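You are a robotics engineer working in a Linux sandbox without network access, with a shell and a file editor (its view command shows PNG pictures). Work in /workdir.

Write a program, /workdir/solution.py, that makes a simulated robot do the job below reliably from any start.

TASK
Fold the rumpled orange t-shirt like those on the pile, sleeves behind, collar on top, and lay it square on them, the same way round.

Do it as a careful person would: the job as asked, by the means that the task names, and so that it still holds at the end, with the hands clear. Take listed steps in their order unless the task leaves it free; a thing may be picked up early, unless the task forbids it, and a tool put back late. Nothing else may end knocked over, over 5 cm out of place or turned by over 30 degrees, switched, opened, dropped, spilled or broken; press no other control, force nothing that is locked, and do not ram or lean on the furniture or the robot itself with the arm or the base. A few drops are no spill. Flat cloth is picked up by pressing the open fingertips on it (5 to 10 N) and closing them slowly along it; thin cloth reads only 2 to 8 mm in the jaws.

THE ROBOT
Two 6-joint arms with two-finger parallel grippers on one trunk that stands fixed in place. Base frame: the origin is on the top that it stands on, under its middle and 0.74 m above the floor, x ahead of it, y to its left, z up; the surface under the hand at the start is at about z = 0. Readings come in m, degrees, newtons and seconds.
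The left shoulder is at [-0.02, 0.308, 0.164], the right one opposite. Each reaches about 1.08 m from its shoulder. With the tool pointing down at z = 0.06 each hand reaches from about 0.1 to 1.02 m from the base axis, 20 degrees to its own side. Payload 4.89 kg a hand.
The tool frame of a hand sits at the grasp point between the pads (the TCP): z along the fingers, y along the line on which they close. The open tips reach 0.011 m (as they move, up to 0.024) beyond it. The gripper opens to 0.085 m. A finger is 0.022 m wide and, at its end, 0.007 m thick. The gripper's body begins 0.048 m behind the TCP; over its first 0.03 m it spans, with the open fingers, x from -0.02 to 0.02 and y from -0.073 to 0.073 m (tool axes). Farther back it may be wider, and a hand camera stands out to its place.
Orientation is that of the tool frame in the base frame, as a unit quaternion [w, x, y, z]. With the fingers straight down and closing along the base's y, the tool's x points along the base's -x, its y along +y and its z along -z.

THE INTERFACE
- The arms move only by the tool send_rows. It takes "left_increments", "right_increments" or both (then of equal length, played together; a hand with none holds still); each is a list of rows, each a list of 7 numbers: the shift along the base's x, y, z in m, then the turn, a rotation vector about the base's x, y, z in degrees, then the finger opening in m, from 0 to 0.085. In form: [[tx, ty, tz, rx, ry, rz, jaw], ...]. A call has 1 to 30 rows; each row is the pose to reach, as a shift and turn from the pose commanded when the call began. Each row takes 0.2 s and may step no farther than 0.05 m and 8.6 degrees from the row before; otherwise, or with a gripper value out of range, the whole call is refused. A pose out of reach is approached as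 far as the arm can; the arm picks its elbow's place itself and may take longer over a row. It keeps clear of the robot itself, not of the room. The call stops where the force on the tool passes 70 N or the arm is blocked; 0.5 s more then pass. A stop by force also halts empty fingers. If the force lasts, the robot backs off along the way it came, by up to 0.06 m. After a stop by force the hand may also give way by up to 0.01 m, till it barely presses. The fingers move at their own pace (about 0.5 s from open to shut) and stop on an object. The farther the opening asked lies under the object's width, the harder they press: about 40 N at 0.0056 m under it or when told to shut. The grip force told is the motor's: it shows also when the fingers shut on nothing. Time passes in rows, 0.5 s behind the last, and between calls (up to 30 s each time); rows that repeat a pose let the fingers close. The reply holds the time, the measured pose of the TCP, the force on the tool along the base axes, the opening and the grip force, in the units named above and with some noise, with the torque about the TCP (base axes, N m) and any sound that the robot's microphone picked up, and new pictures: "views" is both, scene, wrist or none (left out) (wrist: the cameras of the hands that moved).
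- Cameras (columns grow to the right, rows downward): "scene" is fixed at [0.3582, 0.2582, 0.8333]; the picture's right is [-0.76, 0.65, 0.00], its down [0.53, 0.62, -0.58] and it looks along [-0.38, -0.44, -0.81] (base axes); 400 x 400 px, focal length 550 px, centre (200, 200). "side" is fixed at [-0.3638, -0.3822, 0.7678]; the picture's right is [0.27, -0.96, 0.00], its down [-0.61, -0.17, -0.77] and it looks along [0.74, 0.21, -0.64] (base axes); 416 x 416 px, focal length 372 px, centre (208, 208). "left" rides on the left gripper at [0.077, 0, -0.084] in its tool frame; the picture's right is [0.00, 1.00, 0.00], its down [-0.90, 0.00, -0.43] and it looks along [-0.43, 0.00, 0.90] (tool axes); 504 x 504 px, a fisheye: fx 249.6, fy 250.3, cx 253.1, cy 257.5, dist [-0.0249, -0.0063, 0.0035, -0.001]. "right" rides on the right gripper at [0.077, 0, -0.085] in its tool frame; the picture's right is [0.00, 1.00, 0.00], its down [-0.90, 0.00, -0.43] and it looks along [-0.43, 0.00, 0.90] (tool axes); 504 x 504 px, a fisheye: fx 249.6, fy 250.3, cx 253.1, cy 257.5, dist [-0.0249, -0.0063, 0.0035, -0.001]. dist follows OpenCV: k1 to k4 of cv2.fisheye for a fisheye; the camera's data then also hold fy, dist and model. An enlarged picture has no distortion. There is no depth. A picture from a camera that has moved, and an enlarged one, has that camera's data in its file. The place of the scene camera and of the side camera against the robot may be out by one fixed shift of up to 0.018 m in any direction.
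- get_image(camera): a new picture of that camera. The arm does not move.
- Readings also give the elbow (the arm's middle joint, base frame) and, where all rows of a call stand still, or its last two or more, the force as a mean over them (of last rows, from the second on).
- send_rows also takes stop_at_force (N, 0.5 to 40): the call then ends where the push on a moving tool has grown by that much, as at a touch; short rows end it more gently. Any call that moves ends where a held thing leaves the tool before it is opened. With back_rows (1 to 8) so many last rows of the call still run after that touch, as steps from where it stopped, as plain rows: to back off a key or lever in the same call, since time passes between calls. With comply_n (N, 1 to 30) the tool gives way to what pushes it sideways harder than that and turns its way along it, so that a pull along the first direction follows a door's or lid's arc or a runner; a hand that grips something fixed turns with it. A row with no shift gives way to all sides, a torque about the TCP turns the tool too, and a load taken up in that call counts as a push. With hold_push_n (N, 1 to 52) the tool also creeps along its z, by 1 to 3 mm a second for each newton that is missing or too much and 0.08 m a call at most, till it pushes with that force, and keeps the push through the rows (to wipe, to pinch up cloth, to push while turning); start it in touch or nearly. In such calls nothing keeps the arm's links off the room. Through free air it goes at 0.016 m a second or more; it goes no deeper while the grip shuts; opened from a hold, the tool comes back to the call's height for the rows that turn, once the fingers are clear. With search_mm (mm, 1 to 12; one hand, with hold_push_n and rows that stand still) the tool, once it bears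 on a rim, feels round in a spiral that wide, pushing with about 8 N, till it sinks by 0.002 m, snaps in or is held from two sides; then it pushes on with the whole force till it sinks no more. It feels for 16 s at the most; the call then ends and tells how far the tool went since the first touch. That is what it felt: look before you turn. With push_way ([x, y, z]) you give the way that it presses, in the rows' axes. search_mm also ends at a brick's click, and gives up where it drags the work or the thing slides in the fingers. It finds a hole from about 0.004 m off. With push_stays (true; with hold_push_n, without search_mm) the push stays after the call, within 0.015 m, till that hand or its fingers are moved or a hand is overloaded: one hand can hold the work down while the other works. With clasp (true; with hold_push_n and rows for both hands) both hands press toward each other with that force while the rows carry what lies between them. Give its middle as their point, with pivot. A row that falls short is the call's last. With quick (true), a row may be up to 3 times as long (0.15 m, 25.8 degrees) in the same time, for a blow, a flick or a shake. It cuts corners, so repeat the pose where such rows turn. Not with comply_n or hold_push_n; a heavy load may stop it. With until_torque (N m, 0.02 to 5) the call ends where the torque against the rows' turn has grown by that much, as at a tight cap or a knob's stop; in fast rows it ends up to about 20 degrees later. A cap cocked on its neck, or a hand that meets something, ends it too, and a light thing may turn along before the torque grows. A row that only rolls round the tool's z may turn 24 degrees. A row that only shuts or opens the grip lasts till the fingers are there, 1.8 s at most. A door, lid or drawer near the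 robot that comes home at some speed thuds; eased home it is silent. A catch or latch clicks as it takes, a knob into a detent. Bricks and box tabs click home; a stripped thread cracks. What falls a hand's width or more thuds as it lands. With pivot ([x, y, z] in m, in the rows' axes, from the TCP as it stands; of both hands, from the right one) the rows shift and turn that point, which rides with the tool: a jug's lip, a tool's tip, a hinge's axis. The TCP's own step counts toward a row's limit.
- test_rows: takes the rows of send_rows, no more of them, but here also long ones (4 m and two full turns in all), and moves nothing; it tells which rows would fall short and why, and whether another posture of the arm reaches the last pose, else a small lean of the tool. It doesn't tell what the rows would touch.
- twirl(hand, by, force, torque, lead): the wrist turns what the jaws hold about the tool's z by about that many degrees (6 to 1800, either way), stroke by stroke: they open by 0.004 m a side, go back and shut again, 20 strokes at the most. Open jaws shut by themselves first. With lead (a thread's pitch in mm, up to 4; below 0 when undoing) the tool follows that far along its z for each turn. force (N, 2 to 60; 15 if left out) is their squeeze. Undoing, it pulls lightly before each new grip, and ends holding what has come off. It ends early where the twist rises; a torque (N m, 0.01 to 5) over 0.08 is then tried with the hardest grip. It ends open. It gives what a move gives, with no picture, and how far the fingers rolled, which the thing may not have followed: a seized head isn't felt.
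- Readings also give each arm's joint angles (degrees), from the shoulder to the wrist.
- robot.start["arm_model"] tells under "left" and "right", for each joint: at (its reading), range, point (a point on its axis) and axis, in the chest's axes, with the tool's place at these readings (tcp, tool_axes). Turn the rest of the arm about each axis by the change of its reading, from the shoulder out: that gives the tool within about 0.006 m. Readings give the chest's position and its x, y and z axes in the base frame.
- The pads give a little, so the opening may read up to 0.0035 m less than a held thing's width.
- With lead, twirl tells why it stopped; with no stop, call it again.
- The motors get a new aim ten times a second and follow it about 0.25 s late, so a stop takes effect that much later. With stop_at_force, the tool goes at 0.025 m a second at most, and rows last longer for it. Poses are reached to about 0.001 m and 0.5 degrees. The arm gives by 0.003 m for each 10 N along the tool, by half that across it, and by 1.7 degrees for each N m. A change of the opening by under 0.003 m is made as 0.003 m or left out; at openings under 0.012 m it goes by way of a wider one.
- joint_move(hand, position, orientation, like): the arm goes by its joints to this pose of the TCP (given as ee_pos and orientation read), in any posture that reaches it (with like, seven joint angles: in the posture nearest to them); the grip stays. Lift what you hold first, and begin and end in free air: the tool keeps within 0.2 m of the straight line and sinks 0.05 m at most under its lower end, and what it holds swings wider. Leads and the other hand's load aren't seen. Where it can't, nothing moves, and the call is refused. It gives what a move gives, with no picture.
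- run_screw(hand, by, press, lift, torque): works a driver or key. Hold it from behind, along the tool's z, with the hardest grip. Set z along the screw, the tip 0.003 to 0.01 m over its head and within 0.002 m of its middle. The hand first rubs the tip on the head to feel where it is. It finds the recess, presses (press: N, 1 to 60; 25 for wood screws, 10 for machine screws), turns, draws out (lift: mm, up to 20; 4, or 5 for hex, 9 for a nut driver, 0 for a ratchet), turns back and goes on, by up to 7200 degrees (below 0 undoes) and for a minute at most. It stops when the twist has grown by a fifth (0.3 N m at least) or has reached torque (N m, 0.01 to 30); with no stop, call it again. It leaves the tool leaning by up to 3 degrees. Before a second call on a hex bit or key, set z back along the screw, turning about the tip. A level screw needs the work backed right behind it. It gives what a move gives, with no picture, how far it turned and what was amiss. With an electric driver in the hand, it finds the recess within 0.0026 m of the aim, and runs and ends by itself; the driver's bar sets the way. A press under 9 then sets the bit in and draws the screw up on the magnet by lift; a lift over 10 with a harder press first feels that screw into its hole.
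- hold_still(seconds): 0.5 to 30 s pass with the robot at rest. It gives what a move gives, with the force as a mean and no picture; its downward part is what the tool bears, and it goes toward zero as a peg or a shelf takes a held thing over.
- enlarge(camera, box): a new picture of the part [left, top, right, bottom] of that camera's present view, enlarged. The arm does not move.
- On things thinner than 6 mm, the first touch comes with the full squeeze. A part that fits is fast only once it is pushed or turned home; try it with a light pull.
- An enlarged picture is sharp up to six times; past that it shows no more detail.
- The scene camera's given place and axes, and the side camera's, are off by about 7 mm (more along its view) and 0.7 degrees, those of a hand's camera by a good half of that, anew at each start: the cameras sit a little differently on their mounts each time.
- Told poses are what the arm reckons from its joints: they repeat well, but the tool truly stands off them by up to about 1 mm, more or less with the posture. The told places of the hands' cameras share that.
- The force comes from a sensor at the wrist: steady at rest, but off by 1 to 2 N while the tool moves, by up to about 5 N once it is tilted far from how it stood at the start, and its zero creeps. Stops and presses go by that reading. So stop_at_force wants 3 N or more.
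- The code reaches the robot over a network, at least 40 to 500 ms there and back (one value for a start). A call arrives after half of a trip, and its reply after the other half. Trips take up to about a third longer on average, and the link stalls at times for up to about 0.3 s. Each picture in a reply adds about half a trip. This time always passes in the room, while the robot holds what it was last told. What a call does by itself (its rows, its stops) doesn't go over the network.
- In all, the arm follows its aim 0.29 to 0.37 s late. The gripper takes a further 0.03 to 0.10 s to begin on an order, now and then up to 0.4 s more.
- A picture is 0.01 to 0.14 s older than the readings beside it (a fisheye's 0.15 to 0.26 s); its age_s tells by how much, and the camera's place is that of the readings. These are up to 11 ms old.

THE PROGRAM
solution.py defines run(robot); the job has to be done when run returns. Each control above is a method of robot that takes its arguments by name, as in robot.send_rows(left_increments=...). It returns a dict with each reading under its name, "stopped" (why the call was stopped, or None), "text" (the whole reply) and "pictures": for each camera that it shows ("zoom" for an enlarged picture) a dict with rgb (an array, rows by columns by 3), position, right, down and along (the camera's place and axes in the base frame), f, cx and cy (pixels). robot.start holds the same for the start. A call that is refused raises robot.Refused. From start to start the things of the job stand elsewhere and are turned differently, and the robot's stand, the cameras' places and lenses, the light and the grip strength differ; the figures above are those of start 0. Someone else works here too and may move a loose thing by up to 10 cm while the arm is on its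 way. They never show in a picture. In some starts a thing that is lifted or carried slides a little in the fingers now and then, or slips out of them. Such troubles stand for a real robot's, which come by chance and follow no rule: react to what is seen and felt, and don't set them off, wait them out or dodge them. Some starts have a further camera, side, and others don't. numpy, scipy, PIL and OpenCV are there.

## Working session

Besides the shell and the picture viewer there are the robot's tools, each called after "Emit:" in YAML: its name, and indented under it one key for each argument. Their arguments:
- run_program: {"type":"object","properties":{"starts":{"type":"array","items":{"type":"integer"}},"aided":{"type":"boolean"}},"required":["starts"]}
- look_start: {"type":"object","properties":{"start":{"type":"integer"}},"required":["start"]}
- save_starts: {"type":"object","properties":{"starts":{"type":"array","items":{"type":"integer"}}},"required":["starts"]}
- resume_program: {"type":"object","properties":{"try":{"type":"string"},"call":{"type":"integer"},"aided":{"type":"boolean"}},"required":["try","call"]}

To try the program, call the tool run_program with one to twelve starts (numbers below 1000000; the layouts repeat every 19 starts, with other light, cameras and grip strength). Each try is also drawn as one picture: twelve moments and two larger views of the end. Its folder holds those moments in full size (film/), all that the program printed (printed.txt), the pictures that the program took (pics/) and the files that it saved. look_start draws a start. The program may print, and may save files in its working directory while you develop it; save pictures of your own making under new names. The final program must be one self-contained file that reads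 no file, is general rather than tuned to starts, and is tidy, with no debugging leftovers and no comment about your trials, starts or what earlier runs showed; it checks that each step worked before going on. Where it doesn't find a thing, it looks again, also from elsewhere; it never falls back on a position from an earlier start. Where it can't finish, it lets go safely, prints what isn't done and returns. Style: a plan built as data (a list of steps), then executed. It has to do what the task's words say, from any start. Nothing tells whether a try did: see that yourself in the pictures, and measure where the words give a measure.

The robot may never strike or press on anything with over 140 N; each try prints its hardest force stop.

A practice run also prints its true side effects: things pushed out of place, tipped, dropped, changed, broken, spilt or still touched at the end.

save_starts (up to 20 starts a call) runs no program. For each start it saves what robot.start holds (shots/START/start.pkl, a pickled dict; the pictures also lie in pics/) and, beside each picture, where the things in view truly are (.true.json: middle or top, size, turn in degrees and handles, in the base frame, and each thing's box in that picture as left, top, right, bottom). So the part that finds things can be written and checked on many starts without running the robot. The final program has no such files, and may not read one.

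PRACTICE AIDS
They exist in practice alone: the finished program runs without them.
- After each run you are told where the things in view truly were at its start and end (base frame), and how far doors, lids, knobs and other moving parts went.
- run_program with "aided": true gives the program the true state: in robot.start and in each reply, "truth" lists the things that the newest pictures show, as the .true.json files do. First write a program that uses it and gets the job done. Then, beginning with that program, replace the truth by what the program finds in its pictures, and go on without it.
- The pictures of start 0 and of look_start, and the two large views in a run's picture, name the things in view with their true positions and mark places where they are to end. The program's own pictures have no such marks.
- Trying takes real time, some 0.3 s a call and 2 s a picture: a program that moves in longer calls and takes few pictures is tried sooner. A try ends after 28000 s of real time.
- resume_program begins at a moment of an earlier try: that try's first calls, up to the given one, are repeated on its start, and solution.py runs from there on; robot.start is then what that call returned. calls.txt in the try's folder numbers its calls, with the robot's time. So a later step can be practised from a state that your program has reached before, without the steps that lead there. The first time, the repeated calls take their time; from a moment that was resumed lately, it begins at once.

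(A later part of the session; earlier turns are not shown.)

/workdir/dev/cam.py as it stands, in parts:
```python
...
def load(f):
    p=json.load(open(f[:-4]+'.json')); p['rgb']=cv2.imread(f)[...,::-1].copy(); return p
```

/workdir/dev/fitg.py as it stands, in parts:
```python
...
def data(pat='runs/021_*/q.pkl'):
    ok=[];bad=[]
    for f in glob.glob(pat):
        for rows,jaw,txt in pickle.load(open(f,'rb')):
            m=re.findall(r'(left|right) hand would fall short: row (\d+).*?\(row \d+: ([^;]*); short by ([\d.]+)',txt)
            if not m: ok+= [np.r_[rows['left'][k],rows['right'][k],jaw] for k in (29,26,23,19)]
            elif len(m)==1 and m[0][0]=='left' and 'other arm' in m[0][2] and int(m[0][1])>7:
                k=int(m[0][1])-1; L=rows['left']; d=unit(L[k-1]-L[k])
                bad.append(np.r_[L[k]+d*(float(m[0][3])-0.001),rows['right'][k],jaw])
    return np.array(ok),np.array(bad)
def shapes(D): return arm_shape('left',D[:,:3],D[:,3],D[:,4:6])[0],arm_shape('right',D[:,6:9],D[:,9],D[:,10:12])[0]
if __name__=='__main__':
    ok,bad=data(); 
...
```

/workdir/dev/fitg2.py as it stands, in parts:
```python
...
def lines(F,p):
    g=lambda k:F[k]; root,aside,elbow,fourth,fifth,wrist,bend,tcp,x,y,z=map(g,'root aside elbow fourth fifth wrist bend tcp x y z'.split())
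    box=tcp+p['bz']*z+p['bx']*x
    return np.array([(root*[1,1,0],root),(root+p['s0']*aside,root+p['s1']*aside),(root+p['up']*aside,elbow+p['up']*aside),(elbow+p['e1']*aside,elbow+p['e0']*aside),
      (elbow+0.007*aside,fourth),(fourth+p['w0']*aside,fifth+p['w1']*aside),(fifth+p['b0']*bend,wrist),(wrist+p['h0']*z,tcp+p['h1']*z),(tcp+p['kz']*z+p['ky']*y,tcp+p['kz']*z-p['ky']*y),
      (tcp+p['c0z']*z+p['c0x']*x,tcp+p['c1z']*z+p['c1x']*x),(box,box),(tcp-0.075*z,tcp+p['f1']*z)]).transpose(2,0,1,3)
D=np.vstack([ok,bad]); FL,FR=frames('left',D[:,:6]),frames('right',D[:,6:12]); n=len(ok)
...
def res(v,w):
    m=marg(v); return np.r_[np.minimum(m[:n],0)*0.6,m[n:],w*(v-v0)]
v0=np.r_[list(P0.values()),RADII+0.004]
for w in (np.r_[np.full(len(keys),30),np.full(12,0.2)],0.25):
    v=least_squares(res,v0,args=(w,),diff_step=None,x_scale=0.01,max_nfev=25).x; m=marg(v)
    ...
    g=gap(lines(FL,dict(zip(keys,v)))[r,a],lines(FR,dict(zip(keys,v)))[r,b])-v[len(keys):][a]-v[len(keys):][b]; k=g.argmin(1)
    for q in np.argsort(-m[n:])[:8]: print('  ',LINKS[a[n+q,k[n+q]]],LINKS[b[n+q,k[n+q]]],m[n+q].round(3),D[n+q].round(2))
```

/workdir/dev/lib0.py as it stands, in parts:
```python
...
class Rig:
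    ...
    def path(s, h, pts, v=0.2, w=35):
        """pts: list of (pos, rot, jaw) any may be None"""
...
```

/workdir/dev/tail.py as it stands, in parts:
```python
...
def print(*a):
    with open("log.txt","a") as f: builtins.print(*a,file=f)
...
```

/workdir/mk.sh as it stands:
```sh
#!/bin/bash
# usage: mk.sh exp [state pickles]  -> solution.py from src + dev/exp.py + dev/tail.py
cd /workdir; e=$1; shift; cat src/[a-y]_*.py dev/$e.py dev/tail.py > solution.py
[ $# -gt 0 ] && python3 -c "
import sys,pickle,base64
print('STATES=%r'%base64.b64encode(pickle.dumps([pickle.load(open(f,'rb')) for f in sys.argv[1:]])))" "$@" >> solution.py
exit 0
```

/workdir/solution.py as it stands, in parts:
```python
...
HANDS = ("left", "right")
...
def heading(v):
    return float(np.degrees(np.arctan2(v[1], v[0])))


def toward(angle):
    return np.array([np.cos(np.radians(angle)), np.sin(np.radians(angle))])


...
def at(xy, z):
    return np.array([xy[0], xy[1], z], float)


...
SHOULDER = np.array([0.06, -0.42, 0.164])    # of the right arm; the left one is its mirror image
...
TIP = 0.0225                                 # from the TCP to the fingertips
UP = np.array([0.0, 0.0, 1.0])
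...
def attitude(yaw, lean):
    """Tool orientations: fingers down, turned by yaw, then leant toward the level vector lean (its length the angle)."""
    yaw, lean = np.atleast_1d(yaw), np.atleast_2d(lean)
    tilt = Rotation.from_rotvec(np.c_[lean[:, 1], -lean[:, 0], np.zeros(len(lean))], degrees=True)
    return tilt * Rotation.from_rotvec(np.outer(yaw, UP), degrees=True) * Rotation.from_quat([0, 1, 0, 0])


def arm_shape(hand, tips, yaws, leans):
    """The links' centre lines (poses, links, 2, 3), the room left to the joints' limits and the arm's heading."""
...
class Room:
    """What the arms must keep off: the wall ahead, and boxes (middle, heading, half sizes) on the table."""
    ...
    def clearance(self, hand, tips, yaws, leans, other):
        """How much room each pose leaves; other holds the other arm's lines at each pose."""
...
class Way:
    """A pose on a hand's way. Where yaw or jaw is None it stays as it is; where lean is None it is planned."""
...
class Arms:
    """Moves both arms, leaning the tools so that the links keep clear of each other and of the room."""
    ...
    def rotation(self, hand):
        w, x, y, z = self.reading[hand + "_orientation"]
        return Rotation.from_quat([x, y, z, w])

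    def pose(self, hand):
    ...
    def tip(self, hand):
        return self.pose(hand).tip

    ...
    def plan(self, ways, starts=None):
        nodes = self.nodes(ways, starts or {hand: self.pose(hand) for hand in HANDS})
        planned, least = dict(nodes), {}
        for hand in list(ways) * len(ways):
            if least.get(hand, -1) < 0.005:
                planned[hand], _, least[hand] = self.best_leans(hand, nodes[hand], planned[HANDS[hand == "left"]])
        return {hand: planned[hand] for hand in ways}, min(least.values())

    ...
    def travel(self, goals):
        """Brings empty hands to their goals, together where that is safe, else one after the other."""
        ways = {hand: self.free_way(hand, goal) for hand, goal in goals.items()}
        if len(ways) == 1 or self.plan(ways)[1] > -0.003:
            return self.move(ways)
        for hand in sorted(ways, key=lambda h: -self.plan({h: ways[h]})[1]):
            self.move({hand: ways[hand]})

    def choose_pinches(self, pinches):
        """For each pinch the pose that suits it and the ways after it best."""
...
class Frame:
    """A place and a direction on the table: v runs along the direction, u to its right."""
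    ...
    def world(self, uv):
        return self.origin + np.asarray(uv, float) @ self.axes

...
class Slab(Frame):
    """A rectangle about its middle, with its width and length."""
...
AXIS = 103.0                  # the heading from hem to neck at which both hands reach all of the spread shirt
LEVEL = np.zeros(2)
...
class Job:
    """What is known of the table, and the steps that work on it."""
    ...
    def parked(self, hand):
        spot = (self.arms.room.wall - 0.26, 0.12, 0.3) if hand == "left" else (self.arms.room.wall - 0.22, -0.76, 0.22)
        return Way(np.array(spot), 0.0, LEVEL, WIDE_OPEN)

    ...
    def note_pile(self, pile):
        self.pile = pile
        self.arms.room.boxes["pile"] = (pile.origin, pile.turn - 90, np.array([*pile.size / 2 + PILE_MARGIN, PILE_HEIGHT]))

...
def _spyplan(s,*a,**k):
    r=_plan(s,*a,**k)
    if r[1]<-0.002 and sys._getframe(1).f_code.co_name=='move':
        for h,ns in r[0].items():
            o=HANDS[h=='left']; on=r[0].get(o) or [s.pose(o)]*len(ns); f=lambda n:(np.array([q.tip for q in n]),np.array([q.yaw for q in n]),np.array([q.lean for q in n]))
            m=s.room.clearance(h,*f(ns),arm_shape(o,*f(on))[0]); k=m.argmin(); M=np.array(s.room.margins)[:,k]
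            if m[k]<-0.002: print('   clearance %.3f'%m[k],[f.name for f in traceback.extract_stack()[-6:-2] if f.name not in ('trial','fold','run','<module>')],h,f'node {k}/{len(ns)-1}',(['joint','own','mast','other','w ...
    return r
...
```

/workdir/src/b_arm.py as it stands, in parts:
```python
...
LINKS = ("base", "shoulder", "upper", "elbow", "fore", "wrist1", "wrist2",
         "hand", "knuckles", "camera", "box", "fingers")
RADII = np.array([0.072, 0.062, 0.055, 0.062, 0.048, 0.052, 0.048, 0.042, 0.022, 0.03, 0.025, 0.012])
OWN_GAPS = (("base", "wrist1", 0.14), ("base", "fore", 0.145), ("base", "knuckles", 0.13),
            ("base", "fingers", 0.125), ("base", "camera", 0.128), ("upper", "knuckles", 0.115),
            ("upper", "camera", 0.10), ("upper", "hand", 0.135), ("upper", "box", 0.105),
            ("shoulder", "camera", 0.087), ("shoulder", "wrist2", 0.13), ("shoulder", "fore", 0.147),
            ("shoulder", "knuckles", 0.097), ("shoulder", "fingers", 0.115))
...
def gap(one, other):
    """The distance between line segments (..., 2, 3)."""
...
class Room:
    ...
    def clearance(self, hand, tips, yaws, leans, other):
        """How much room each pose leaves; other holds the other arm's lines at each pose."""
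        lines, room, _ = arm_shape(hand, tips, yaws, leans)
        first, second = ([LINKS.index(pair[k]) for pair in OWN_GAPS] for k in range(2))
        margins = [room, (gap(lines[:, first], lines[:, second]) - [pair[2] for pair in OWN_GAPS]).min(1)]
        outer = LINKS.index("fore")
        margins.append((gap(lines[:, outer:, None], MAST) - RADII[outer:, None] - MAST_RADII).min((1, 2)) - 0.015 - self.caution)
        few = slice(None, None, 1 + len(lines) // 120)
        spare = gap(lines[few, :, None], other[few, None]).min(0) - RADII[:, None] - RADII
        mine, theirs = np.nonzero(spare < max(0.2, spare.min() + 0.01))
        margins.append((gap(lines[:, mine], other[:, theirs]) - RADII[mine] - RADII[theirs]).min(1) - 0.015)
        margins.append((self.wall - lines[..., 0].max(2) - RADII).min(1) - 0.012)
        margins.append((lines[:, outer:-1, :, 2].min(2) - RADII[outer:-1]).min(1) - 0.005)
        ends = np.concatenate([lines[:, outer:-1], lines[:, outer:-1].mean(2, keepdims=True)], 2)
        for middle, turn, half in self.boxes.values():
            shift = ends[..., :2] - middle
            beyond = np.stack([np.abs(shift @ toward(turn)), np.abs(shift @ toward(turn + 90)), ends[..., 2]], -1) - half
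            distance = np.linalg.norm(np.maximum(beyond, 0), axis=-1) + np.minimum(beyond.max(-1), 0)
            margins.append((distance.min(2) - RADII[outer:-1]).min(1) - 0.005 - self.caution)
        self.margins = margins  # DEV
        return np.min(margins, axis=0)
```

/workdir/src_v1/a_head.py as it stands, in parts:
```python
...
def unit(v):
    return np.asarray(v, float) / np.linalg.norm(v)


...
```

View /workdir/v/a.png

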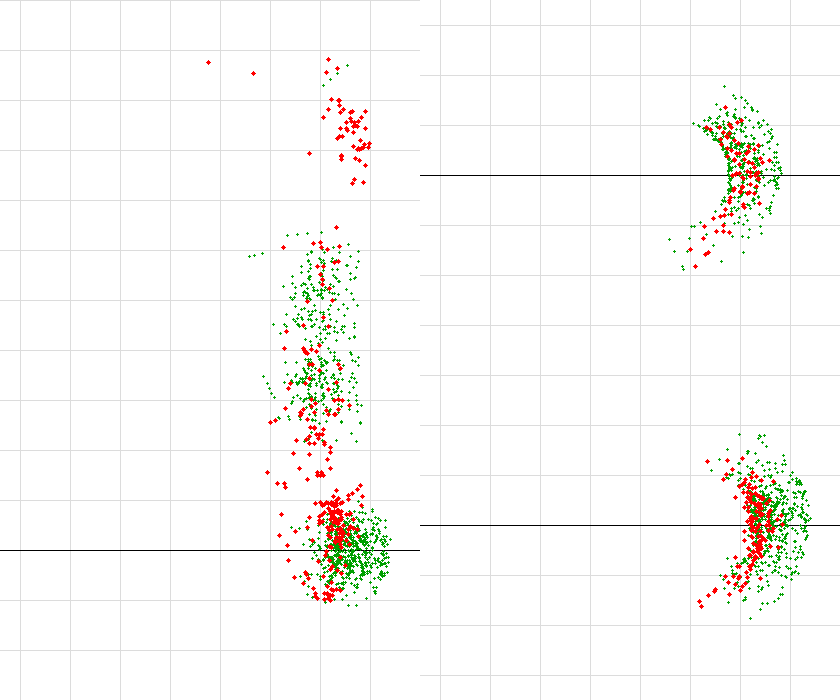

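```bash
cd /workdir; python3 - <<'EOF'
s=open('dev/fitg2.py').read()
s=s.replace("np.r_[np.minimum(m[:n],0)*0.6,m[n:],w*(v-v0)]","np.r_[np.minimum(m[:n],0)*0.3,np.where(m[n:]>0,5*m[n:],0.5*m[n:]),w*(v-v0)]")
s=s.replace("for w in (np.r_[np.full(len(keys),30),np.full(12,0.2)],0.25):","for w in (np.r_[[0.6 if k in ('s1','e1','up','ky') else 30 for k in keys],np.full(12,1.0)],):")
s=s.replace("for q in np.argsort(-m[n:])[:8]: print('  ',LINKS[a[n+q,k[n+q]]],LINKS[b[n+q,k[n+q]]],m[n+q].round(3),D[n+q].round(2))","for q in np.argsort(-m[n:])[:8]: print('  ',LINKS[a[n+q,k[n+q]]],LINKS[b[n+q,k[n+q]]],m[n+q].round(3))")
open('dev/fitg4.py','w').write(s)
EOF
python3 dev/fitg4.py
```

```text
{'s0': 0.04, 's1': 0.141, 'up': 0.138, 'e1': 0.173, 'e0': -0.01, 'w0': -0.02, 'w1': -0.0, 'b0': -0.02, 'h0': -0.02, 'h1': -0.075, 'kz': -0.06, 'ky': 0.036, 'c0z': -0.11, 'c0x': 0.03, 'c1z': -0.09, 'c1x': 0.085, 'bz': -0.1, 'bx': -0.045, 'f1': 0.012}
{'base': 0.076, 'shoulder': 0.091, 'upper': 0.08, 'elbow': 0.085, 'fore': 0.047, 'wrist1': 0.057, 'wrist2': 0.046, 'hand': 0.046, 'knuckles': 0.033, 'camera': 0.024, 'box': 0.025, 'fingers': 0.033}
bad [-0.048 -0.031 -0.015 -0.01  -0.005  0.001  0.005  0.008] ok [-0.046 -0.03  -0.021 -0.013 -0.008]
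   hand elbow 0.008
   hand elbow 0.006
   wrist1 upper 0.005
   knuckles shoulder 0.005
   box upper 0.004
   camera shoulder 0.004
   knuckles shoulder 0.004
   hand upper 0.003
```

```bash
cd /workdir; cat > dev/e17.py <<'EOF'

def trial(robot,fake=False):
    A=Arms(robot); seed=int(1e4*sum(np.abs(robot.start['left_ee_pos']+robot.start['right_ee_pos']))); rng=np.random.default_rng(seed)
    if not fake: A.travel({'left':Way(np.array([0.35,0.1,0.35]),0.0,LEVEL,0.04),'right':Way(np.array([0.36,-0.66,0.3]),-30.0,LEVEL,0.04)})
    room=Room(); far=arm_shape('left',np.array([[0.3,0.9,0.3]]),[0.],[[0,0]])[0]
    def cl(hand,P,other): return room.clearance(hand,P[:,:3],P[:,3],P[:,4:6],np.repeat(other,len(P),0))
    out=[]; t0=time.time()
    while len(out)<(3 if fake else 400):
        a=rng.uniform(-125,60); tip=at(SHOULDER[:2]+0.2*toward(a),rng.choice([0.004,0.004,0.05,0.11,0.25]))
        sw=arm_shape('right',tip[None],[0.],[[0,0]])[2][0]
        R=np.r_[tip,sw+rng.uniform(-140,140),toward(rng.uniform(0,360))*rng.uniform(0,40)]
        P=R+np.linspace(0.2,-0.1,61)[:,None]*np.r_[toward(a+rng.uniform(-25,25)),0,0,0,0]
        with np.errstate(all='ignore'): cl('right',P,far)
        m=room.margins[1]; k=np.argmax(m<-0.035)
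        if m[k]>=-0.035 or k<23 or m[k-23]<0.03 or room.margins[0][k-23:k-8].min()<0 or room.margins[2][k-23:k+1].min()<0: continue
        P=P[k-23:k+1]; jaw=float(rng.choice([0.0,0.04,0.055])); r0=A.pose('right'); f=lambda w:np.r_[w.tip,w.yaw,w.lean]
        a0=heading(r0.tip[:2]-SHOULDER[:2]); a1=heading(P[0,:2]-SHOULDER[:2])
        T=np.vstack([np.r_[SHOULDER[:2]+0.42*toward(a0+(a1-a0)*s),0.3,f(r0)[3:]+(P[0,3:]-f(r0)[3:])*s] for s in (0.2,0.4,0.6,0.8,1)]+[P[0],P])
        t=attitude(T[:,3],T[:,4:6]); inc=np.c_[T[:,:3]-TIP*t.apply(UP)-A.reading['right_ee_pos'],(t*A.rotation('right').inv()).as_rotvec(degrees=True),np.full(30,jaw)].tolist()
        try: txt='' if fake else robot.r.test_rows(right_increments=inc)['text']
        except robot.Refused as e: txt='refused '+str(e)
        out.append((T,jaw,txt))
        if len(out)%20==0: pickle.dump(out,open('q.pkl','wb'))
    print('took',time.time()-t0)
EOF
./mk.sh e17; cd /tmp && python3 - <<'EOF'
import pickle,runpy,time
G=runpy.run_path('/workdir/solution.py')
st=pickle.load(open('/workdir/shots/0/start.pkl','rb'))
class R: start=st; Refused=Exception
t=time.time(); G['trial'](R(),True); print(time.time()-t)
EOF
```

```text
0.018506526947021484
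```

Emit:
run_program:
  starts: [0,1,2]

```text
start 0: the program ran to its end; ended at 38 s after 401 calls; force stops 0; side effects: none; picture: runs/022_start0/film.png
truly, at the start (base frame, m): orange t-shirt middle [0.213, -0.163, 0.026], its own corners (two of the hem, then the upper outer ends) [[0.222, -0.146, 0.001], [0.16, -0.173, 0.001], [0.122, -0.189, 0.005], [0.295, -0.107, 0.001]], the middle of its top edge [0.099, -0.148, 0.001], 24% lying open; yellow plug middle [0.164, 0.022, 0.008], turned -90.0 degrees
truly, at the end (base frame, m): orange t-shirt middle [0.213, -0.163, 0.026], its own corners (two of the hem, then the upper outer ends) [[0.222, -0.146, 0.001], [0.16, -0.173, 0.001], [0.122, -0.189, 0.005], [0.295, -0.107, 0.001]], the middle of its top edge [0.099, -0.148, 0.001], 24% lying open; folded orange t-shirt middle [0.121, -0.683, 0.052], turned -106.0 degrees; folded orange t-shirt middle [0.129, -0.691, 0.031], turned -105.0 degrees; folded orange t-shirt middle [0.125, -0.683, 0.01], turned -107.0 degrees; yellow plug middle [0.164, 0.13, 0.008], turned -90.0 degrees; white plug middle [0.167, 0.174, 0.008], turned -90.0 degrees; yellow plug middle [0.164, 0.022, 0.008], turned -90.0 degrees; wiring chart middle [0.497, 0.38, 0.133], turned -90.0 degrees; yellow lead middle [0.13, 0.076, 0.003]; white plug middle [0.167, 0.282, 0.008], turned -90.0 degrees; white lead middle [0.13, 0.229, 0.003]

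start 1: the program ran to its end; ended at 27 s after 401 calls; force stops 0; side effects: none; picture: runs/022_start1/film.png
truly, at the start (base frame, m): orange t-shirt middle [0.15, -0.148, 0.026], its own corners (two of the hem, then the upper outer ends) [[0.162, -0.133, 0.001], [0.096, -0.146, 0.001], [0.055, -0.154, 0.005], [0.241, -0.11, 0.001]], the middle of its top edge [0.041, -0.109, 0.001], 24% lying open; folded orange t-shirt middle [0.153, -0.624, 0.052], turned -79.0 degrees; folded orange t-shirt middle [0.165, -0.619, 0.031], turned -78.0 degrees; yellow plug middle [0.164, 0.022, 0.008], turned -90.0 degrees; folded orange t-shirt middle [0.158, -0.615, 0.01], turned -80.0 degrees; yellow plug middle [0.164, 0.13, 0.008], turned -90.0 degrees; yellow lead middle [0.13, 0.076, 0.003]; white plug middle [0.166, 0.174, 0.008], turned -90.0 degrees
truly, at the end (base frame, m): orange t-shirt middle [0.15, -0.148, 0.026], its own corners (two of the hem, then the upper outer ends) [[0.162, -0.133, 0.001], [0.096, -0.146, 0.001], [0.055, -0.154, 0.005], [0.241, -0.11, 0.001]], the middle of its top edge [0.041, -0.109, 0.001], 24% lying open; folded orange t-shirt middle [0.153, -0.624, 0.052], turned -79.0 degrees; folded orange t-shirt middle [0.165, -0.619, 0.031], turned -78.0 degrees; folded orange t-shirt middle [0.158, -0.615, 0.01], turned -80.0 degrees; yellow plug middle [0.164, 0.13, 0.008], turned -90.0 degrees; white plug middle [0.166, 0.174, 0.008], turned -90.0 degrees; yellow plug middle [0.164, 0.022, 0.008], turned -90.0 degrees; wiring chart middle [0.497, 0.38, 0.133], turned -90.0 degrees; yellow lead middle [0.13, 0.076, 0.003]; white plug middle [0.166, 0.282, 0.008], turned -90.0 degrees; white lead middle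 [0.13, 0.229, 0.003]

start 2: the program ran to its end; ended at 47 s after 401 calls; force stops 0; side effects: none; picture: runs/022_start2/film.png
truly, at the start (base frame, m): orange t-shirt middle [0.255, -0.074, 0.026], its own corners (two of the hem, then the upper outer ends) [[0.261, -0.056, 0.001], [0.204, -0.091, 0.001], [0.168, -0.113, 0.005], [0.327, -0.006, 0.001]], the middle of its top edge [0.14, -0.076, 0.001], 24% lying open; yellow plug middle [0.214, 0.072, 0.008], turned -90.0 degrees; yellow lead middle [0.18, 0.126, 0.003]; yellow plug middle [0.214, 0.18, 0.008], turned -90.0 degrees; white plug middle [0.217, 0.224, 0.008], turned -90.0 degrees
truly, at the end (base frame, m): orange t-shirt middle [0.255, -0.074, 0.026], its own corners (two of the hem, then the upper outer ends) [[0.261, -0.056, 0.001], [0.204, -0.091, 0.001], [0.168, -0.113, 0.005], [0.327, -0.006, 0.001]], the middle of its top edge [0.14, -0.076, 0.001], 24% lying open; folded orange t-shirt middle [0.146, -0.652, 0.052], turned -75.0 degrees; folded orange t-shirt middle [0.158, -0.649, 0.031], turned -74.0 degrees; folded orange t-shirt middle [0.151, -0.643, 0.01], turned -77.0 degrees; yellow plug middle [0.214, 0.072, 0.008], turned -90.0 degrees; yellow plug middle [0.214, 0.18, 0.008], turned -90.0 degrees; white plug middle [0.217, 0.224, 0.008], turned -90.0 degrees; yellow lead middle [0.18, 0.126, 0.003]; white lead middle [0.18, 0.279, 0.003]
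```

```bash
cd /workdir; cat > dev/fito.py <<'EOF'
from fitg import *
ok=[];bad=[];C=collections.Counter()
for f in glob.glob('runs/022_*/q.pkl'):
    for T,jaw,txt in pickle.load(open(f,'rb')):
        m=re.findall(r'hand would fall short: row (\d+).*?\(row \d+: ([^;]*); short by ([\d.]+)',txt)
        C[(int(m[0][0])>7,m[0][1][:30]) if m else txt[:20]]+=1
        if not m: ok+=[T[k] for k in (29,26,23)]
        elif int(m[0][0])>7:
            k=int(m[0][0])-1
            if k>9: ok.append(T[k-2])
            if 'body' in m[0][1]: bad.append(T[k]+unit(T[k-1]-T[k])*(float(m[0][2])-0.001))
print(C); ok=np.array(ok); bad=np.array(bad)
def G(D):
    a=arm_shape('right',D[:,:3],D[:,3],D[:,4:6])[0]; return gap(a[:,:3,None],a[:,None,4:])
Go,Gb=G(ok),G(bad)
cur=np.full((3,8),0.0)
for a,b,g in OWN_GAPS: cur[LINKS.index(a),LINKS.index(b)-4]=g
print('now bad',np.percentile((Gb-cur).min((1,2)),[0,5,25,50,75,95,99,100]).round(3))
print(LINKS[4:]); print(np.sort(Go,0)[1].round(3))
def res(v,w):
    S=v.reshape(3,8); mo=(Go-S).min((1,2)); mb=(Gb-S).min((1,2))
    return np.r_[np.minimum(mo,0)*0.7,np.where(mb>0,w*mb,0.7*mb),0.3*(v-v0)]
v0=np.minimum(np.sort(Go,0)[1],np.array([0.09,0.075,0.075])[:,None]+[0.05,0.055,0.046,0.046,0.026,0.024,0.025,0.033]).ravel()
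v=least_squares(res,v0,args=(4,),x_scale=0.01).x; S=v.reshape(3,8); print(S.round(3))
k=(Gb-S).reshape(len(Gb),-1).argmin(1); print(np.bincount(k,minlength=24).reshape(3,8))
mb=(Gb-S).min((1,2)); print('bad',np.percentile(mb,[0,5,25,50,75,95,99,100]).round(3),'ok',np.percentile((Go-S).min((1,2)),[0,1,5,25]).round(3))
for q in np.argsort(-mb)[:6]: print(LINKS[k[q]//8],LINKS[4+k[q]%8],mb[q].round(3),bad[q].round(2).tolist())
EOF
python3 dev/fito.py
```

```text
Counter({(True, "the arm would meet the robot's"): 1065, (False, 'joint 6 at its end (1 is at th'): 116, (True, 'joint 1 at its end (1 is at th'): 15, (False, 'the arm would meet the other a'): 2, (False, 'joint 1 at its end (1 is at th'): 1, 'every row is in reac': 1})
now bad [-0.031 -0.017 -0.007 -0.001  0.004  0.006  0.008  0.01 ]
('fore', 'wrist1', 'wrist2', 'hand', 'knuckles', 'camera', 'box', 'fingers')
[[0.15  0.149 0.187 0.152 0.108 0.101 0.144 0.124]
 [0.149 0.149 0.13  0.132 0.089 0.08  0.106 0.103]
 [0.131 0.138 0.118 0.135 0.106 0.092 0.111 0.106]]
[[0.14  0.145 0.136 0.136 0.103 0.093 0.115 0.119]
 [0.125 0.13  0.121 0.121 0.086 0.078 0.095 0.097]
 [0.131 0.13  0.114 0.121 0.099 0.088 0.1   0.1  ]]
[[   0    0    0    0    2    0    0    1]
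 [   0    0    0    0    3    2    1    2]
 [1048    0    3    0    1    1    0    1]]
bad [-0.001  0.     0.     0.     0.     0.     0.     0.   ] ok [-0.001  0.     0.     0.   ]
upper fore 0.0 [-0.05, -0.61, 0.11, -159.72, -7.61, -2.4]
upper fore 0.0 [0.25, -0.44, 0.11, -94.58, 3.84, -8.39]
upper fore 0.0 [0.16, -0.34, 0.05, 63.68, -32.0, -8.04]
upper fore 0.0 [0.26, -0.42, 0.0, -101.03, -4.2, -36.06]
upper fore 0.0 [0.28, -0.19, 0.11, 34.94, 23.35, 13.94]
upper fore 0.0 [0.2, -0.28, 0.11, 82.58, 23.18, -7.08]
```

```bash
cd /workdir; sed -i 's/^Go,Gb=G(ok),G(bad)/Go,Gb=G(ok),G(bad); Go[:,2,0]=1; Gb[:,2,0]=1/' dev/fito.py; sed -i 's/^v0=.*/v0=np.minimum(np.sort(Go,0)[1]+0.008,np.array([0.1,0.09,0.09])[:,None]+[0.05,0.055,0.046,0.046,0.026,0.024,0.025,0.033]).ravel()/' dev/fito.py; python3 dev/fito.py
```

```text
Counter({(True, "the arm would meet the robot's"): 1065, (False, 'joint 6 at its end (1 is at th'): 116, (True, 'joint 1 at its end (1 is at th'): 15, (False, 'the arm would meet the other a'): 2, (False, 'joint 1 at its end (1 is at th'): 1, 'every row is in reac': 1})
now bad [-0.031 -0.017 -0.007 -0.001  0.004  0.006  0.008  0.01 ]
('fore', 'wrist1', 'wrist2', 'hand', 'knuckles', 'camera', 'box', 'fingers')
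[[0.15  0.149 0.187 0.152 0.108 0.101 0.144 0.124]
 [0.149 0.149 0.13  0.132 0.089 0.08  0.106 0.103]
 [1.    0.138 0.118 0.135 0.106 0.092 0.111 0.106]]
[[0.15  0.151 0.146 0.146 0.106 0.105 0.125 0.131]
 [0.14  0.145 0.133 0.129 0.088 0.083 0.1   0.108]
 [0.14  0.142 0.121 0.132 0.111 0.102 0.111 0.12 ]]
[[  0   0   0   0   6   8   0  14]
 [  0   0   0   0   3   6   1   0]
 [  0 547   0   0 259 175  11  35]]
bad [-0.021 -0.01  -0.005 -0.003 -0.002  0.001  0.003  0.005] ok [-0.017 -0.008 -0.004  0.   ]
upper knuckles 0.005 [0.12, -0.56, 0.11, -6.16, 3.42, 26.84]
upper knuckles 0.004 [0.23, -0.46, 0.11, -174.83, -10.66, 24.39]
upper camera 0.003 [0.24, -0.47, 0.05, -64.46, -8.21, -13.17]
upper camera 0.003 [0.15, -0.6, 0.0, -80.45, 11.12, 11.83]
upper knuckles 0.003 [0.26, -0.36, 0.05, -90.76, 0.99, 0.55]
upper camera 0.003 [0.1, -0.58, 0.0, -142.84, -2.4, 16.83]
```

```bash
cd /workdir; sed -i "s/0.6 if k in ('s1','e1','up','ky') else 30/30/" dev/fitg4.py; python3 dev/fitg4.py | tail -n +2 | head -3
sed "s/s1=0.16/s1=0.14/; s/e1=0.16/e1=0.17/" dev/fitg4.py > dev/fitg5.py;  python3 dev/fitg5.py | tail -n +2 | head -3
```

```text
{'base': 0.076, 'shoulder': 0.07, 'upper': 0.081, 'elbow': 0.094, 'fore': 0.052, 'wrist1': 0.057, 'wrist2': 0.047, 'hand': 0.046, 'knuckles': 0.025, 'camera': 0.025, 'box': 0.026, 'fingers': 0.033}
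bad [-0.053 -0.031 -0.014 -0.008 -0.004  0.001  0.003  0.009] ok [-0.045 -0.032 -0.022 -0.012 -0.008]
   hand elbow 0.009
{'base': 0.076, 'shoulder': 0.083, 'upper': 0.081, 'elbow': 0.087, 'fore': 0.047, 'wrist1': 0.055, 'wrist2': 0.049, 'hand': 0.046, 'knuckles': 0.025, 'camera': 0.025, 'box': 0.025, 'fingers': 0.032}
bad [-0.05  -0.032 -0.015 -0.007 -0.003  0.001  0.004  0.008] ok [-0.044 -0.031 -0.023 -0.011 -0.007]
   hand elbow 0.008
```

```bash
cd /workdir; python3 - <<'EOF'
s=open('src/b_arm.py').read()
a=s.index('OWN_GAPS = '); b=s.index('MAST = ')
s=s[:a]+'''GUARD_RADII = np.array([0.076, 0.07, 0.081, 0.094, 0.052, 0.057, 0.047, 0.046, 0.025, 0.025, 0.026, 0.033])
OWN_GAPS = np.array([[0.145, 0.145, 0.14, 0.14, 0.106, 0.105, 0.125, 0.128],      # from the base, shoulder and upper arm
                     [0.14, 0.14, 0.13, 0.129, 0.088, 0.083, 0.1, 0.108],         # to the forearm and all after it
                     [0.0, 0.142, 0.121, 0.132, 0.111, 0.102, 0.111, 0.118]])
'''+s[b:]
s=s.replace('''        first, second = ([LINKS.index(pair[k]) for pair in OWN_GAPS] for k in range(2))
        margins = [room, (gap(lines[:, first], lines[:, second]) - [pair[2] for pair in OWN_GAPS]).min(1)]
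        outer = LINKS.index("fore")
''','''        outer = LINKS.index("fore")
        margins = [room, (gap(lines[:, :3, None], lines[:, None, outer:]) - OWN_GAPS).min((1, 2))]
''')
s=s.replace(".min(0) - RADII[:, None] - RADII\n",".min(0) - GUARD_RADII[:, None] - GUARD_RADII\n")
s=s.replace("- RADII[mine] - RADII[theirs]).min(1) - 0.015)","- GUARD_RADII[mine] - GUARD_RADII[theirs]).min(1))")
open('src/b_arm.py','w').write(s)
EOF
./mk.sh e15; cat dev/fake2.py; cat /tmp/all.sh; nproc
python3 - <<'EOF'
import sys; sys.path[:0]=['/workdir','/workdir/dev']
from solution import *
from builtins import print
for tip in [(0.3,-0.45,0.0),(0.35,-0.45,0),(0.25,-0.6,0.0),(0.5,-0.3,0.3)]:
    a=arm_shape('right',np.array([tip]),[0.],[[0,0]])[0]; print(tip,(gap(a[:,:3,None],a[:,None,4:])-OWN_GAPS)[0].min(0).round(3))
EOF
```

```text
"""kinematic fake with drawn pictures: the cloth jumps to the ideal state after each release"""
import numpy as np, cv2, sys
import fake, solution as S
from cam import ray
from scipy.spatial.transform import Rotation as Rot
class Fake2(fake.Fake):
    def __init__(s,n):
        super().__init__(n); T=s.start['truth']; s.stage=0; s.closed=set()
        sh=[t for t in T if t['name']=='orange t-shirt'][0]; s.heap=S.Frame(np.array(sh['centre'][:2]),S.heading(np.subtract(sh['neck'],sh['centre']))-187)
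        P=[t for t in T if 'folded' in t['name']]; t=max(P,key=lambda t:t['centre'][2]) if P else dict(centre=[0.15,-0.68,0],yaw=-90)
        K={0:(.121,-.683,-106),1:(.153,-.624,-79),2:(.146,-.652,-75),3:(.17,-.738,-104),4:(.109,-.682,-88),5:(.098,-.648,-105),6:(.121,-.662,-83),7:(.063,-.622,-89),8:(.169,-.613,-80),9:(.116,-.72,-80),10:(.081,-.676,-69),11:(.076,-.643,-70),12:(.074,-.666,-83),13:(.159,-.631,-98),14:(.143,-.638,-86),15:(.194,-.648,-69),16:(.226,-.602,-71),17:(.157,-.645,-91)}
        if n in K: t=dict(centre=K[n],yaw=K[n][2])
        s.pile=S.Frame(np.array(t['centre'][:2]),t['yaw']+90); s.W=0.65 if n in (2,6,8,13,15,16,17) else 0.6; s.edge=0.015 if n in (3,9) else s.W-0.535; s.job=None
    def send_rows(s,views='none',**kw):
        r=super().send_rows(views,**kw)
        c={h for h in S.HANDS if r[h+'_width']<0.005}
        if s.closed and not c: s.stage+=1
        s.closed=c; return r
    def shape(s):
        if s.stage==0 and not s.closed: return s.heap.world([(-.11,.085),(-.01,.1),(.1,.03),(.11,-.04),(.03,-.11),(-.04,-.1)]),False
        if s.stage==0: return np.array([(s.W-.07,-.37),(.27,-.36),(.17,-.17),(.27,-.13),(.33,-.15)]),False
        F=S.Frame(s.job.neck_place,S.AXIS); neck=[(-u,v) for u,v in S.NECKLINE[::-1]]+[tuple(p) for p in S.NECKLINE]
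        if s.stage==1: return S.Frame(np.array([s.W-.32,-.045]),S.AXIS).world([(-.24,0),(.24,0),(.16,-.08),(.152,-.27),(-.152,-.27),(-.16,-.08)]),False
        full=np.array([(.145,-.047),(.19,-.09),(.205,-.13),(.19,-.18),(.163,-.175),(.148,-.43)]); cut=np.array([(.09,-.025),(.09,-.43)])
        if s.stage<5: return F.world(neck+list(full if s.stage==2 else cut)+list(((full if s.stage<4 else cut)*[-1,1])[::-1])),False
        if s.stage==5: return F.world(neck+[(.09,-.025),(.09,-.22),(-.09,-.22),(-.09,-.025)]),False
        return None,False
    def get_image(s,camera):
        p=dict(s.start['pictures'][camera]); w,x,y,z=s.now[camera+'_orientation']; R=Rot.from_quat([x,y,z,w])
        p.update(position=s.now[camera+'_ee_pos']+R.apply([.077,0,-.085]),right=R.apply([0,1,0]),down=R.apply([-.903,0,-.43]),along=R.apply([-.43,0,.903]))
        uv=np.stack(np.meshgrid(np.arange(504.),np.arange(504.)),-1); d=ray(p,uv); X=p['position']+d*(-p['position'][2]/np.minimum(d[...,2],-1e-3))[...,None]
        im=np.zeros((504,504,3),np.uint8); im[:]=(140,165,145); im[X[...,0]>s.W]=(170,165,150)
        im[(abs(X[...,0]-s.W+.32)<.06)&(X[...,1]>s.edge)]=30; im[(abs(X[...,0]-s.W+.1)<.1)&(X[...,1]>s.edge+.1)]=190
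        def poly(P,z,c):
            P=np.vstack([np.linspace(a,b,12) for a,b in zip(P,np.roll(P,-1,0))]); q=S.pixels(p,np.c_[P,np.full(len(P),z)])
            if abs(q).max()<3000: cv2.fillPoly(im,[(q*16).astype(np.int32)],c,cv2.LINE_AA,4)
        P,_=s.shape()
        if P is not None: poly(P,0.005,(205,125,45))
        if s.job.home is not None: s.pile=s.job.pile
        poly(s.pile.world([(-.086,-.107),(.086,-.107),(.086,.107),(-.086,.107)]),0.062,(205,125,45)); poly(s.pile.world([(-.04,-.06),(.04,-.06),(.04,-.05),(-.04,-.05)]),0.062,(150,60,170))
        p['rgb']=im; return dict(s.now,pictures={camera:p})
cd /workdir; for g in "0 1 2 3 4" "5 6 7 8 9" "10 11 12 13 14" "15 16 17 18"; do python3 /tmp/f.py $g > "/tmp/o_${g// /_}" & done; wait; cat /tmp/o_0* /tmp/o_5* /tmp/o_10* /tmp/o_15* | grep '^==\|clearance\|Error\|Setback\|Refused\|False$' | grep -v 'clearance -0.00[0-4]' | cut -c1-130
2
(0.3, -0.45, 0.0) [-0.002 -0.011 -0.008  0.069  0.079  0.053  0.129  0.094]
(0.35, -0.45, 0) [0.043 0.031 0.032 0.127 0.137 0.099 0.189 0.149]
(0.25, -0.6, 0.0) [0.015 0.006 0.008 0.093 0.084 0.103 0.133 0.116]
(0.5, -0.3, 0.3) [0.131 0.243 0.245 0.331 0.349 0.278 0.4   0.333]
```

```bash
cd /workdir; cat > dev/ws.py <<'EOF'
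import sys; sys.path[:0]=['/workdir','/workdir/dev']
from solution import *
from builtins import print
import pickle
ST=pickle.load(open('/workdir/shots/0/start.pkl','rb'))
class R: start=ST
def job(wall,edge):
    j=Job(R()); room=j.arms.room; room.wall=wall
    room.boxes['clutter']=(np.array([wall-0.33,edge+0.3]),0,np.array([0.06,0.3,0.145])); room.boxes['tall']=(np.array([wall-0.07,edge+0.4]),0,np.array([0.07,0.3,0.24]))
    j.neck_place=np.array([min(0.3,wall-0.315),min(-0.015,edge-0.04)]); return j
NAMES=['joint','own','mast','other','wall','table']
def assess(j,pinches,verbose=False):
    A=j.arms; poses=A.choose_pinches(pinches); st={h:poses.get(h) or j.parked(h) for h in HANDS}
    ways={h:[replace(w,yaw=None if w.yaw is None else poses[h].yaw+w.yaw) for w in p.later] for h,p in pinches.items()}
    pl,least=A.plan(ways,st); f=lambda n:(np.array([q.tip for q in n]),np.array([q.yaw for q in n]),np.array([q.lean for q in n]))
    worst=(9,)
    for h,ns in pl.items():
        o=HANDS[h=='left']; on=pl.get(o) or [st[o]]*len(ns); m=A.room.clearance(h,*f(ns),arm_shape(o,*f(on))[0]); k=m.argmin(); M=np.array(A.room.margins)
        worst=min(worst,(round(float(m[k]),3),h[0],f'{k}/{len(ns)-1}',(NAMES+list(A.room.boxes))[M[:,k].argmin()]))
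        if verbose:
            for k,n in enumerate(ns): print(h[0],k,n.tip.round(2),int(n.yaw),n.lean.round(),m[k].round(3),(NAMES+list(A.room.boxes))[M[:,k].argmin()])
    return worst,max(np.linalg.norm(ns[-1].lean) for ns in pl.values())
class C:
    def reach(s,*a): return -0.11
def stack(j,xy,turn,verbose=False):
    j.packet=Slab(Frame(j.neck_place,AXIS).world((0,-0.11)),AXIS,np.array([0.175,0.22])); j.cloth=C(); j.note_pile(Slab(np.array(xy),turn,np.array([0.178,0.21])))
    got={}; j.take_and_lay=lambda p,*a,**k:got.update(p); j.look_at_stack=lambda:0; j.stack(); return assess(j,got,verbose)
if __name__=='__main__':
  wall=float(sys.argv[1])
  for turn in (-16,0,20):
    print('turn',turn)
    for y in (-0.42,-0.46,-0.5,-0.54):
        print(' y',y,*['| %.2f %s'%(x,' '.join(map(str,stack(job(wall,wall-0.535),(x,y),turn)[0]))) for x in np.arange(0.32,wall-0.17,0.03)])
EOF
python3 dev/ws.py 0.6 > /tmp/a & python3 dev/ws.py 0.65 >/tmp/b; wait; cat /tmp/a /tmp/b
```

```text
turn -16
 y -0.42 | 0.32 0.013 l 0/20 other | 0.35 0.011 l 14/20 joint | 0.38 0.009 l 14/20 wall | 0.41 0.011 r 15/21 wall
 y -0.46 | 0.32 0.002 l 20/20 other | 0.35 0.008 l 20/21 other | 0.38 0.013 l 0/21 other | 0.41 0.011 r 15/21 wall
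 y -0.5 | 0.32 0.008 l 21/21 other | 0.35 0.009 l 21/21 other | 0.38 0.013 l 16/21 joint | 0.41 -0.005 l 15/21 joint
 y -0.54 | 0.32 -0.002 l 20/21 joint | 0.35 0.011 l 22/22 other | 0.38 -0.009 l 16/22 wall | 0.41 -0.026 l 16/22 joint
turn 0
 y -0.42 | 0.32 0.002 l 20/20 other | 0.35 0.006 l 20/20 other | 0.38 0.013 l 0/20 other | 0.41 0.01 l 14/20 other
 y -0.46 | 0.32 0.006 l 20/20 other | 0.35 0.003 l 20/20 other | 0.38 0.013 l 0/21 other | 0.41 0.01 l 16/21 wall
 y -0.5 | 0.32 0.0 l 21/21 other | 0.35 0.004 l 21/21 other | 0.38 0.013 l 0/21 other | 0.41 0.008 l 15/21 joint
 y -0.54 | 0.32 0.007 l 21/21 other | 0.35 0.008 l 21/21 other | 0.38 0.013 l 0/21 other | 0.41 0.001 l 16/22 joint
turn 20
 y -0.42 | 0.32 0.002 l 19/19 other | 0.35 0.012 l 10/19 other | 0.38 0.009 r 14/20 wall | 0.41 0.006 r 14/20 wall
 y -0.46 | 0.32 -0.002 r 0/20 own | 0.35 0.008 l 20/20 other | 0.38 0.009 r 14/20 wall | 0.41 0.006 r 14/20 wall
 y -0.5 | 0.32 -0.002 r 0/20 own | 0.35 0.009 l 20/20 other | 0.38 0.009 r 14/20 wall | 0.41 0.006 r 15/21 wall
 y -0.54 | 0.32 -0.002 r 0/21 own | 0.35 -0.002 r 0/21 own | 0.38 0.009 r 15/21 wall | 0.41 0.013 l 0/21 other
turn -16
 y -0.42 | 0.32 0.013 l 0/20 other | 0.35 0.013 l 0/20 other | 0.38 0.01 r 0/20 pile | 0.41 0.011 l 14/20 wall | 0.44 0.013 l 0/21 other | 0.47 0.009 l 15/21 wall
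 y -0.46 | 0.32 0.002 l 20/20 other | 0.35 0.011 l 20/21 joint | 0.38 0.013 l 0/21 other | 0.41 0.013 l 0/21 other | 0.44 0.013 l 0/21 other | 0.47 -0.005 l 15/21 wall
 y -0.5 | 0.32 0.008 l 21/21 other | 0.35 0.009 l 21/21 other | 0.38 0.009 l 15/21 joint | 0.41 0.012 l 16/21 joint | 0.44 -0.006 l 15/21 joint | 0.47 -0.021 l 16/22 joint
 y -0.54 | 0.32 -0.002 l 20/21 joint | 0.35 0.011 l 21/21 other | 0.38 -0.002 l 16/22 joint | 0.41 -0.016 l 16/22 joint | 0.44 -0.03 l 16/22 joint | 0.47 -0.046 l 16/22 joint
turn 0
 y -0.42 | 0.32 0.002 l 20/20 other | 0.35 0.006 l 20/20 other | 0.38 0.013 l 0/20 other | 0.41 0.013 l 0/20 other | 0.44 0.013 l 15/20 joint | 0.47 0.004 r 15/21 wall
 y -0.46 | 0.32 0.006 l 20/20 other | 0.35 0.01 l 20/20 pile | 0.38 0.013 l 0/20 other | 0.41 0.013 l 0/21 other | 0.44 0.012 l 15/21 joint | 0.47 0.004 r 15/21 wall
 y -0.5 | 0.32 0.0 l 21/21 other | 0.35 0.004 l 21/21 other | 0.38 0.013 l 0/21 other | 0.41 0.013 l 0/21 other | 0.44 0.008 l 15/21 joint | 0.47 0.002 l 15/21 wall
 y -0.54 | 0.32 0.001 l 21/21 other | 0.35 0.008 l 21/21 other | 0.38 0.013 l 0/21 other | 0.41 0.013 l 0/21 other | 0.44 0.0 l 16/22 joint | 0.47 -0.015 l 16/22 joint
turn 20
 y -0.42 | 0.32 0.002 l 19/19 other | 0.35 0.013 l 19/19 other | 0.38 0.013 l 0/20 other | 0.41 0.013 l 0/20 other | 0.44 0.012 r 14/20 wall | 0.47 0.008 r 14/20 wall
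 y -0.46 | 0.32 0.008 l 19/20 joint | 0.35 0.008 l 20/20 other | 0.38 0.012 l 20/20 joint | 0.41 0.012 l 19/20 other | 0.44 0.012 l 20/20 other | 0.47 0.008 r 15/21 wall
 y -0.5 | 0.32 0.002 l 20/20 other | 0.35 0.009 l 20/20 other | 0.38 0.013 l 11/20 other | 0.41 0.013 l 0/21 other | 0.44 0.012 l 15/21 joint | 0.47 0.008 r 15/21 wall
 y -0.54 | 0.32 0.001 l 20/20 joint | 0.35 0.006 l 20/21 joint | 0.38 0.011 l 21/21 joint | 0.41 0.013 l 0/21 other | 0.44 0.01 l 15/21 joint | 0.47 0.007 r 15/21 wall
```

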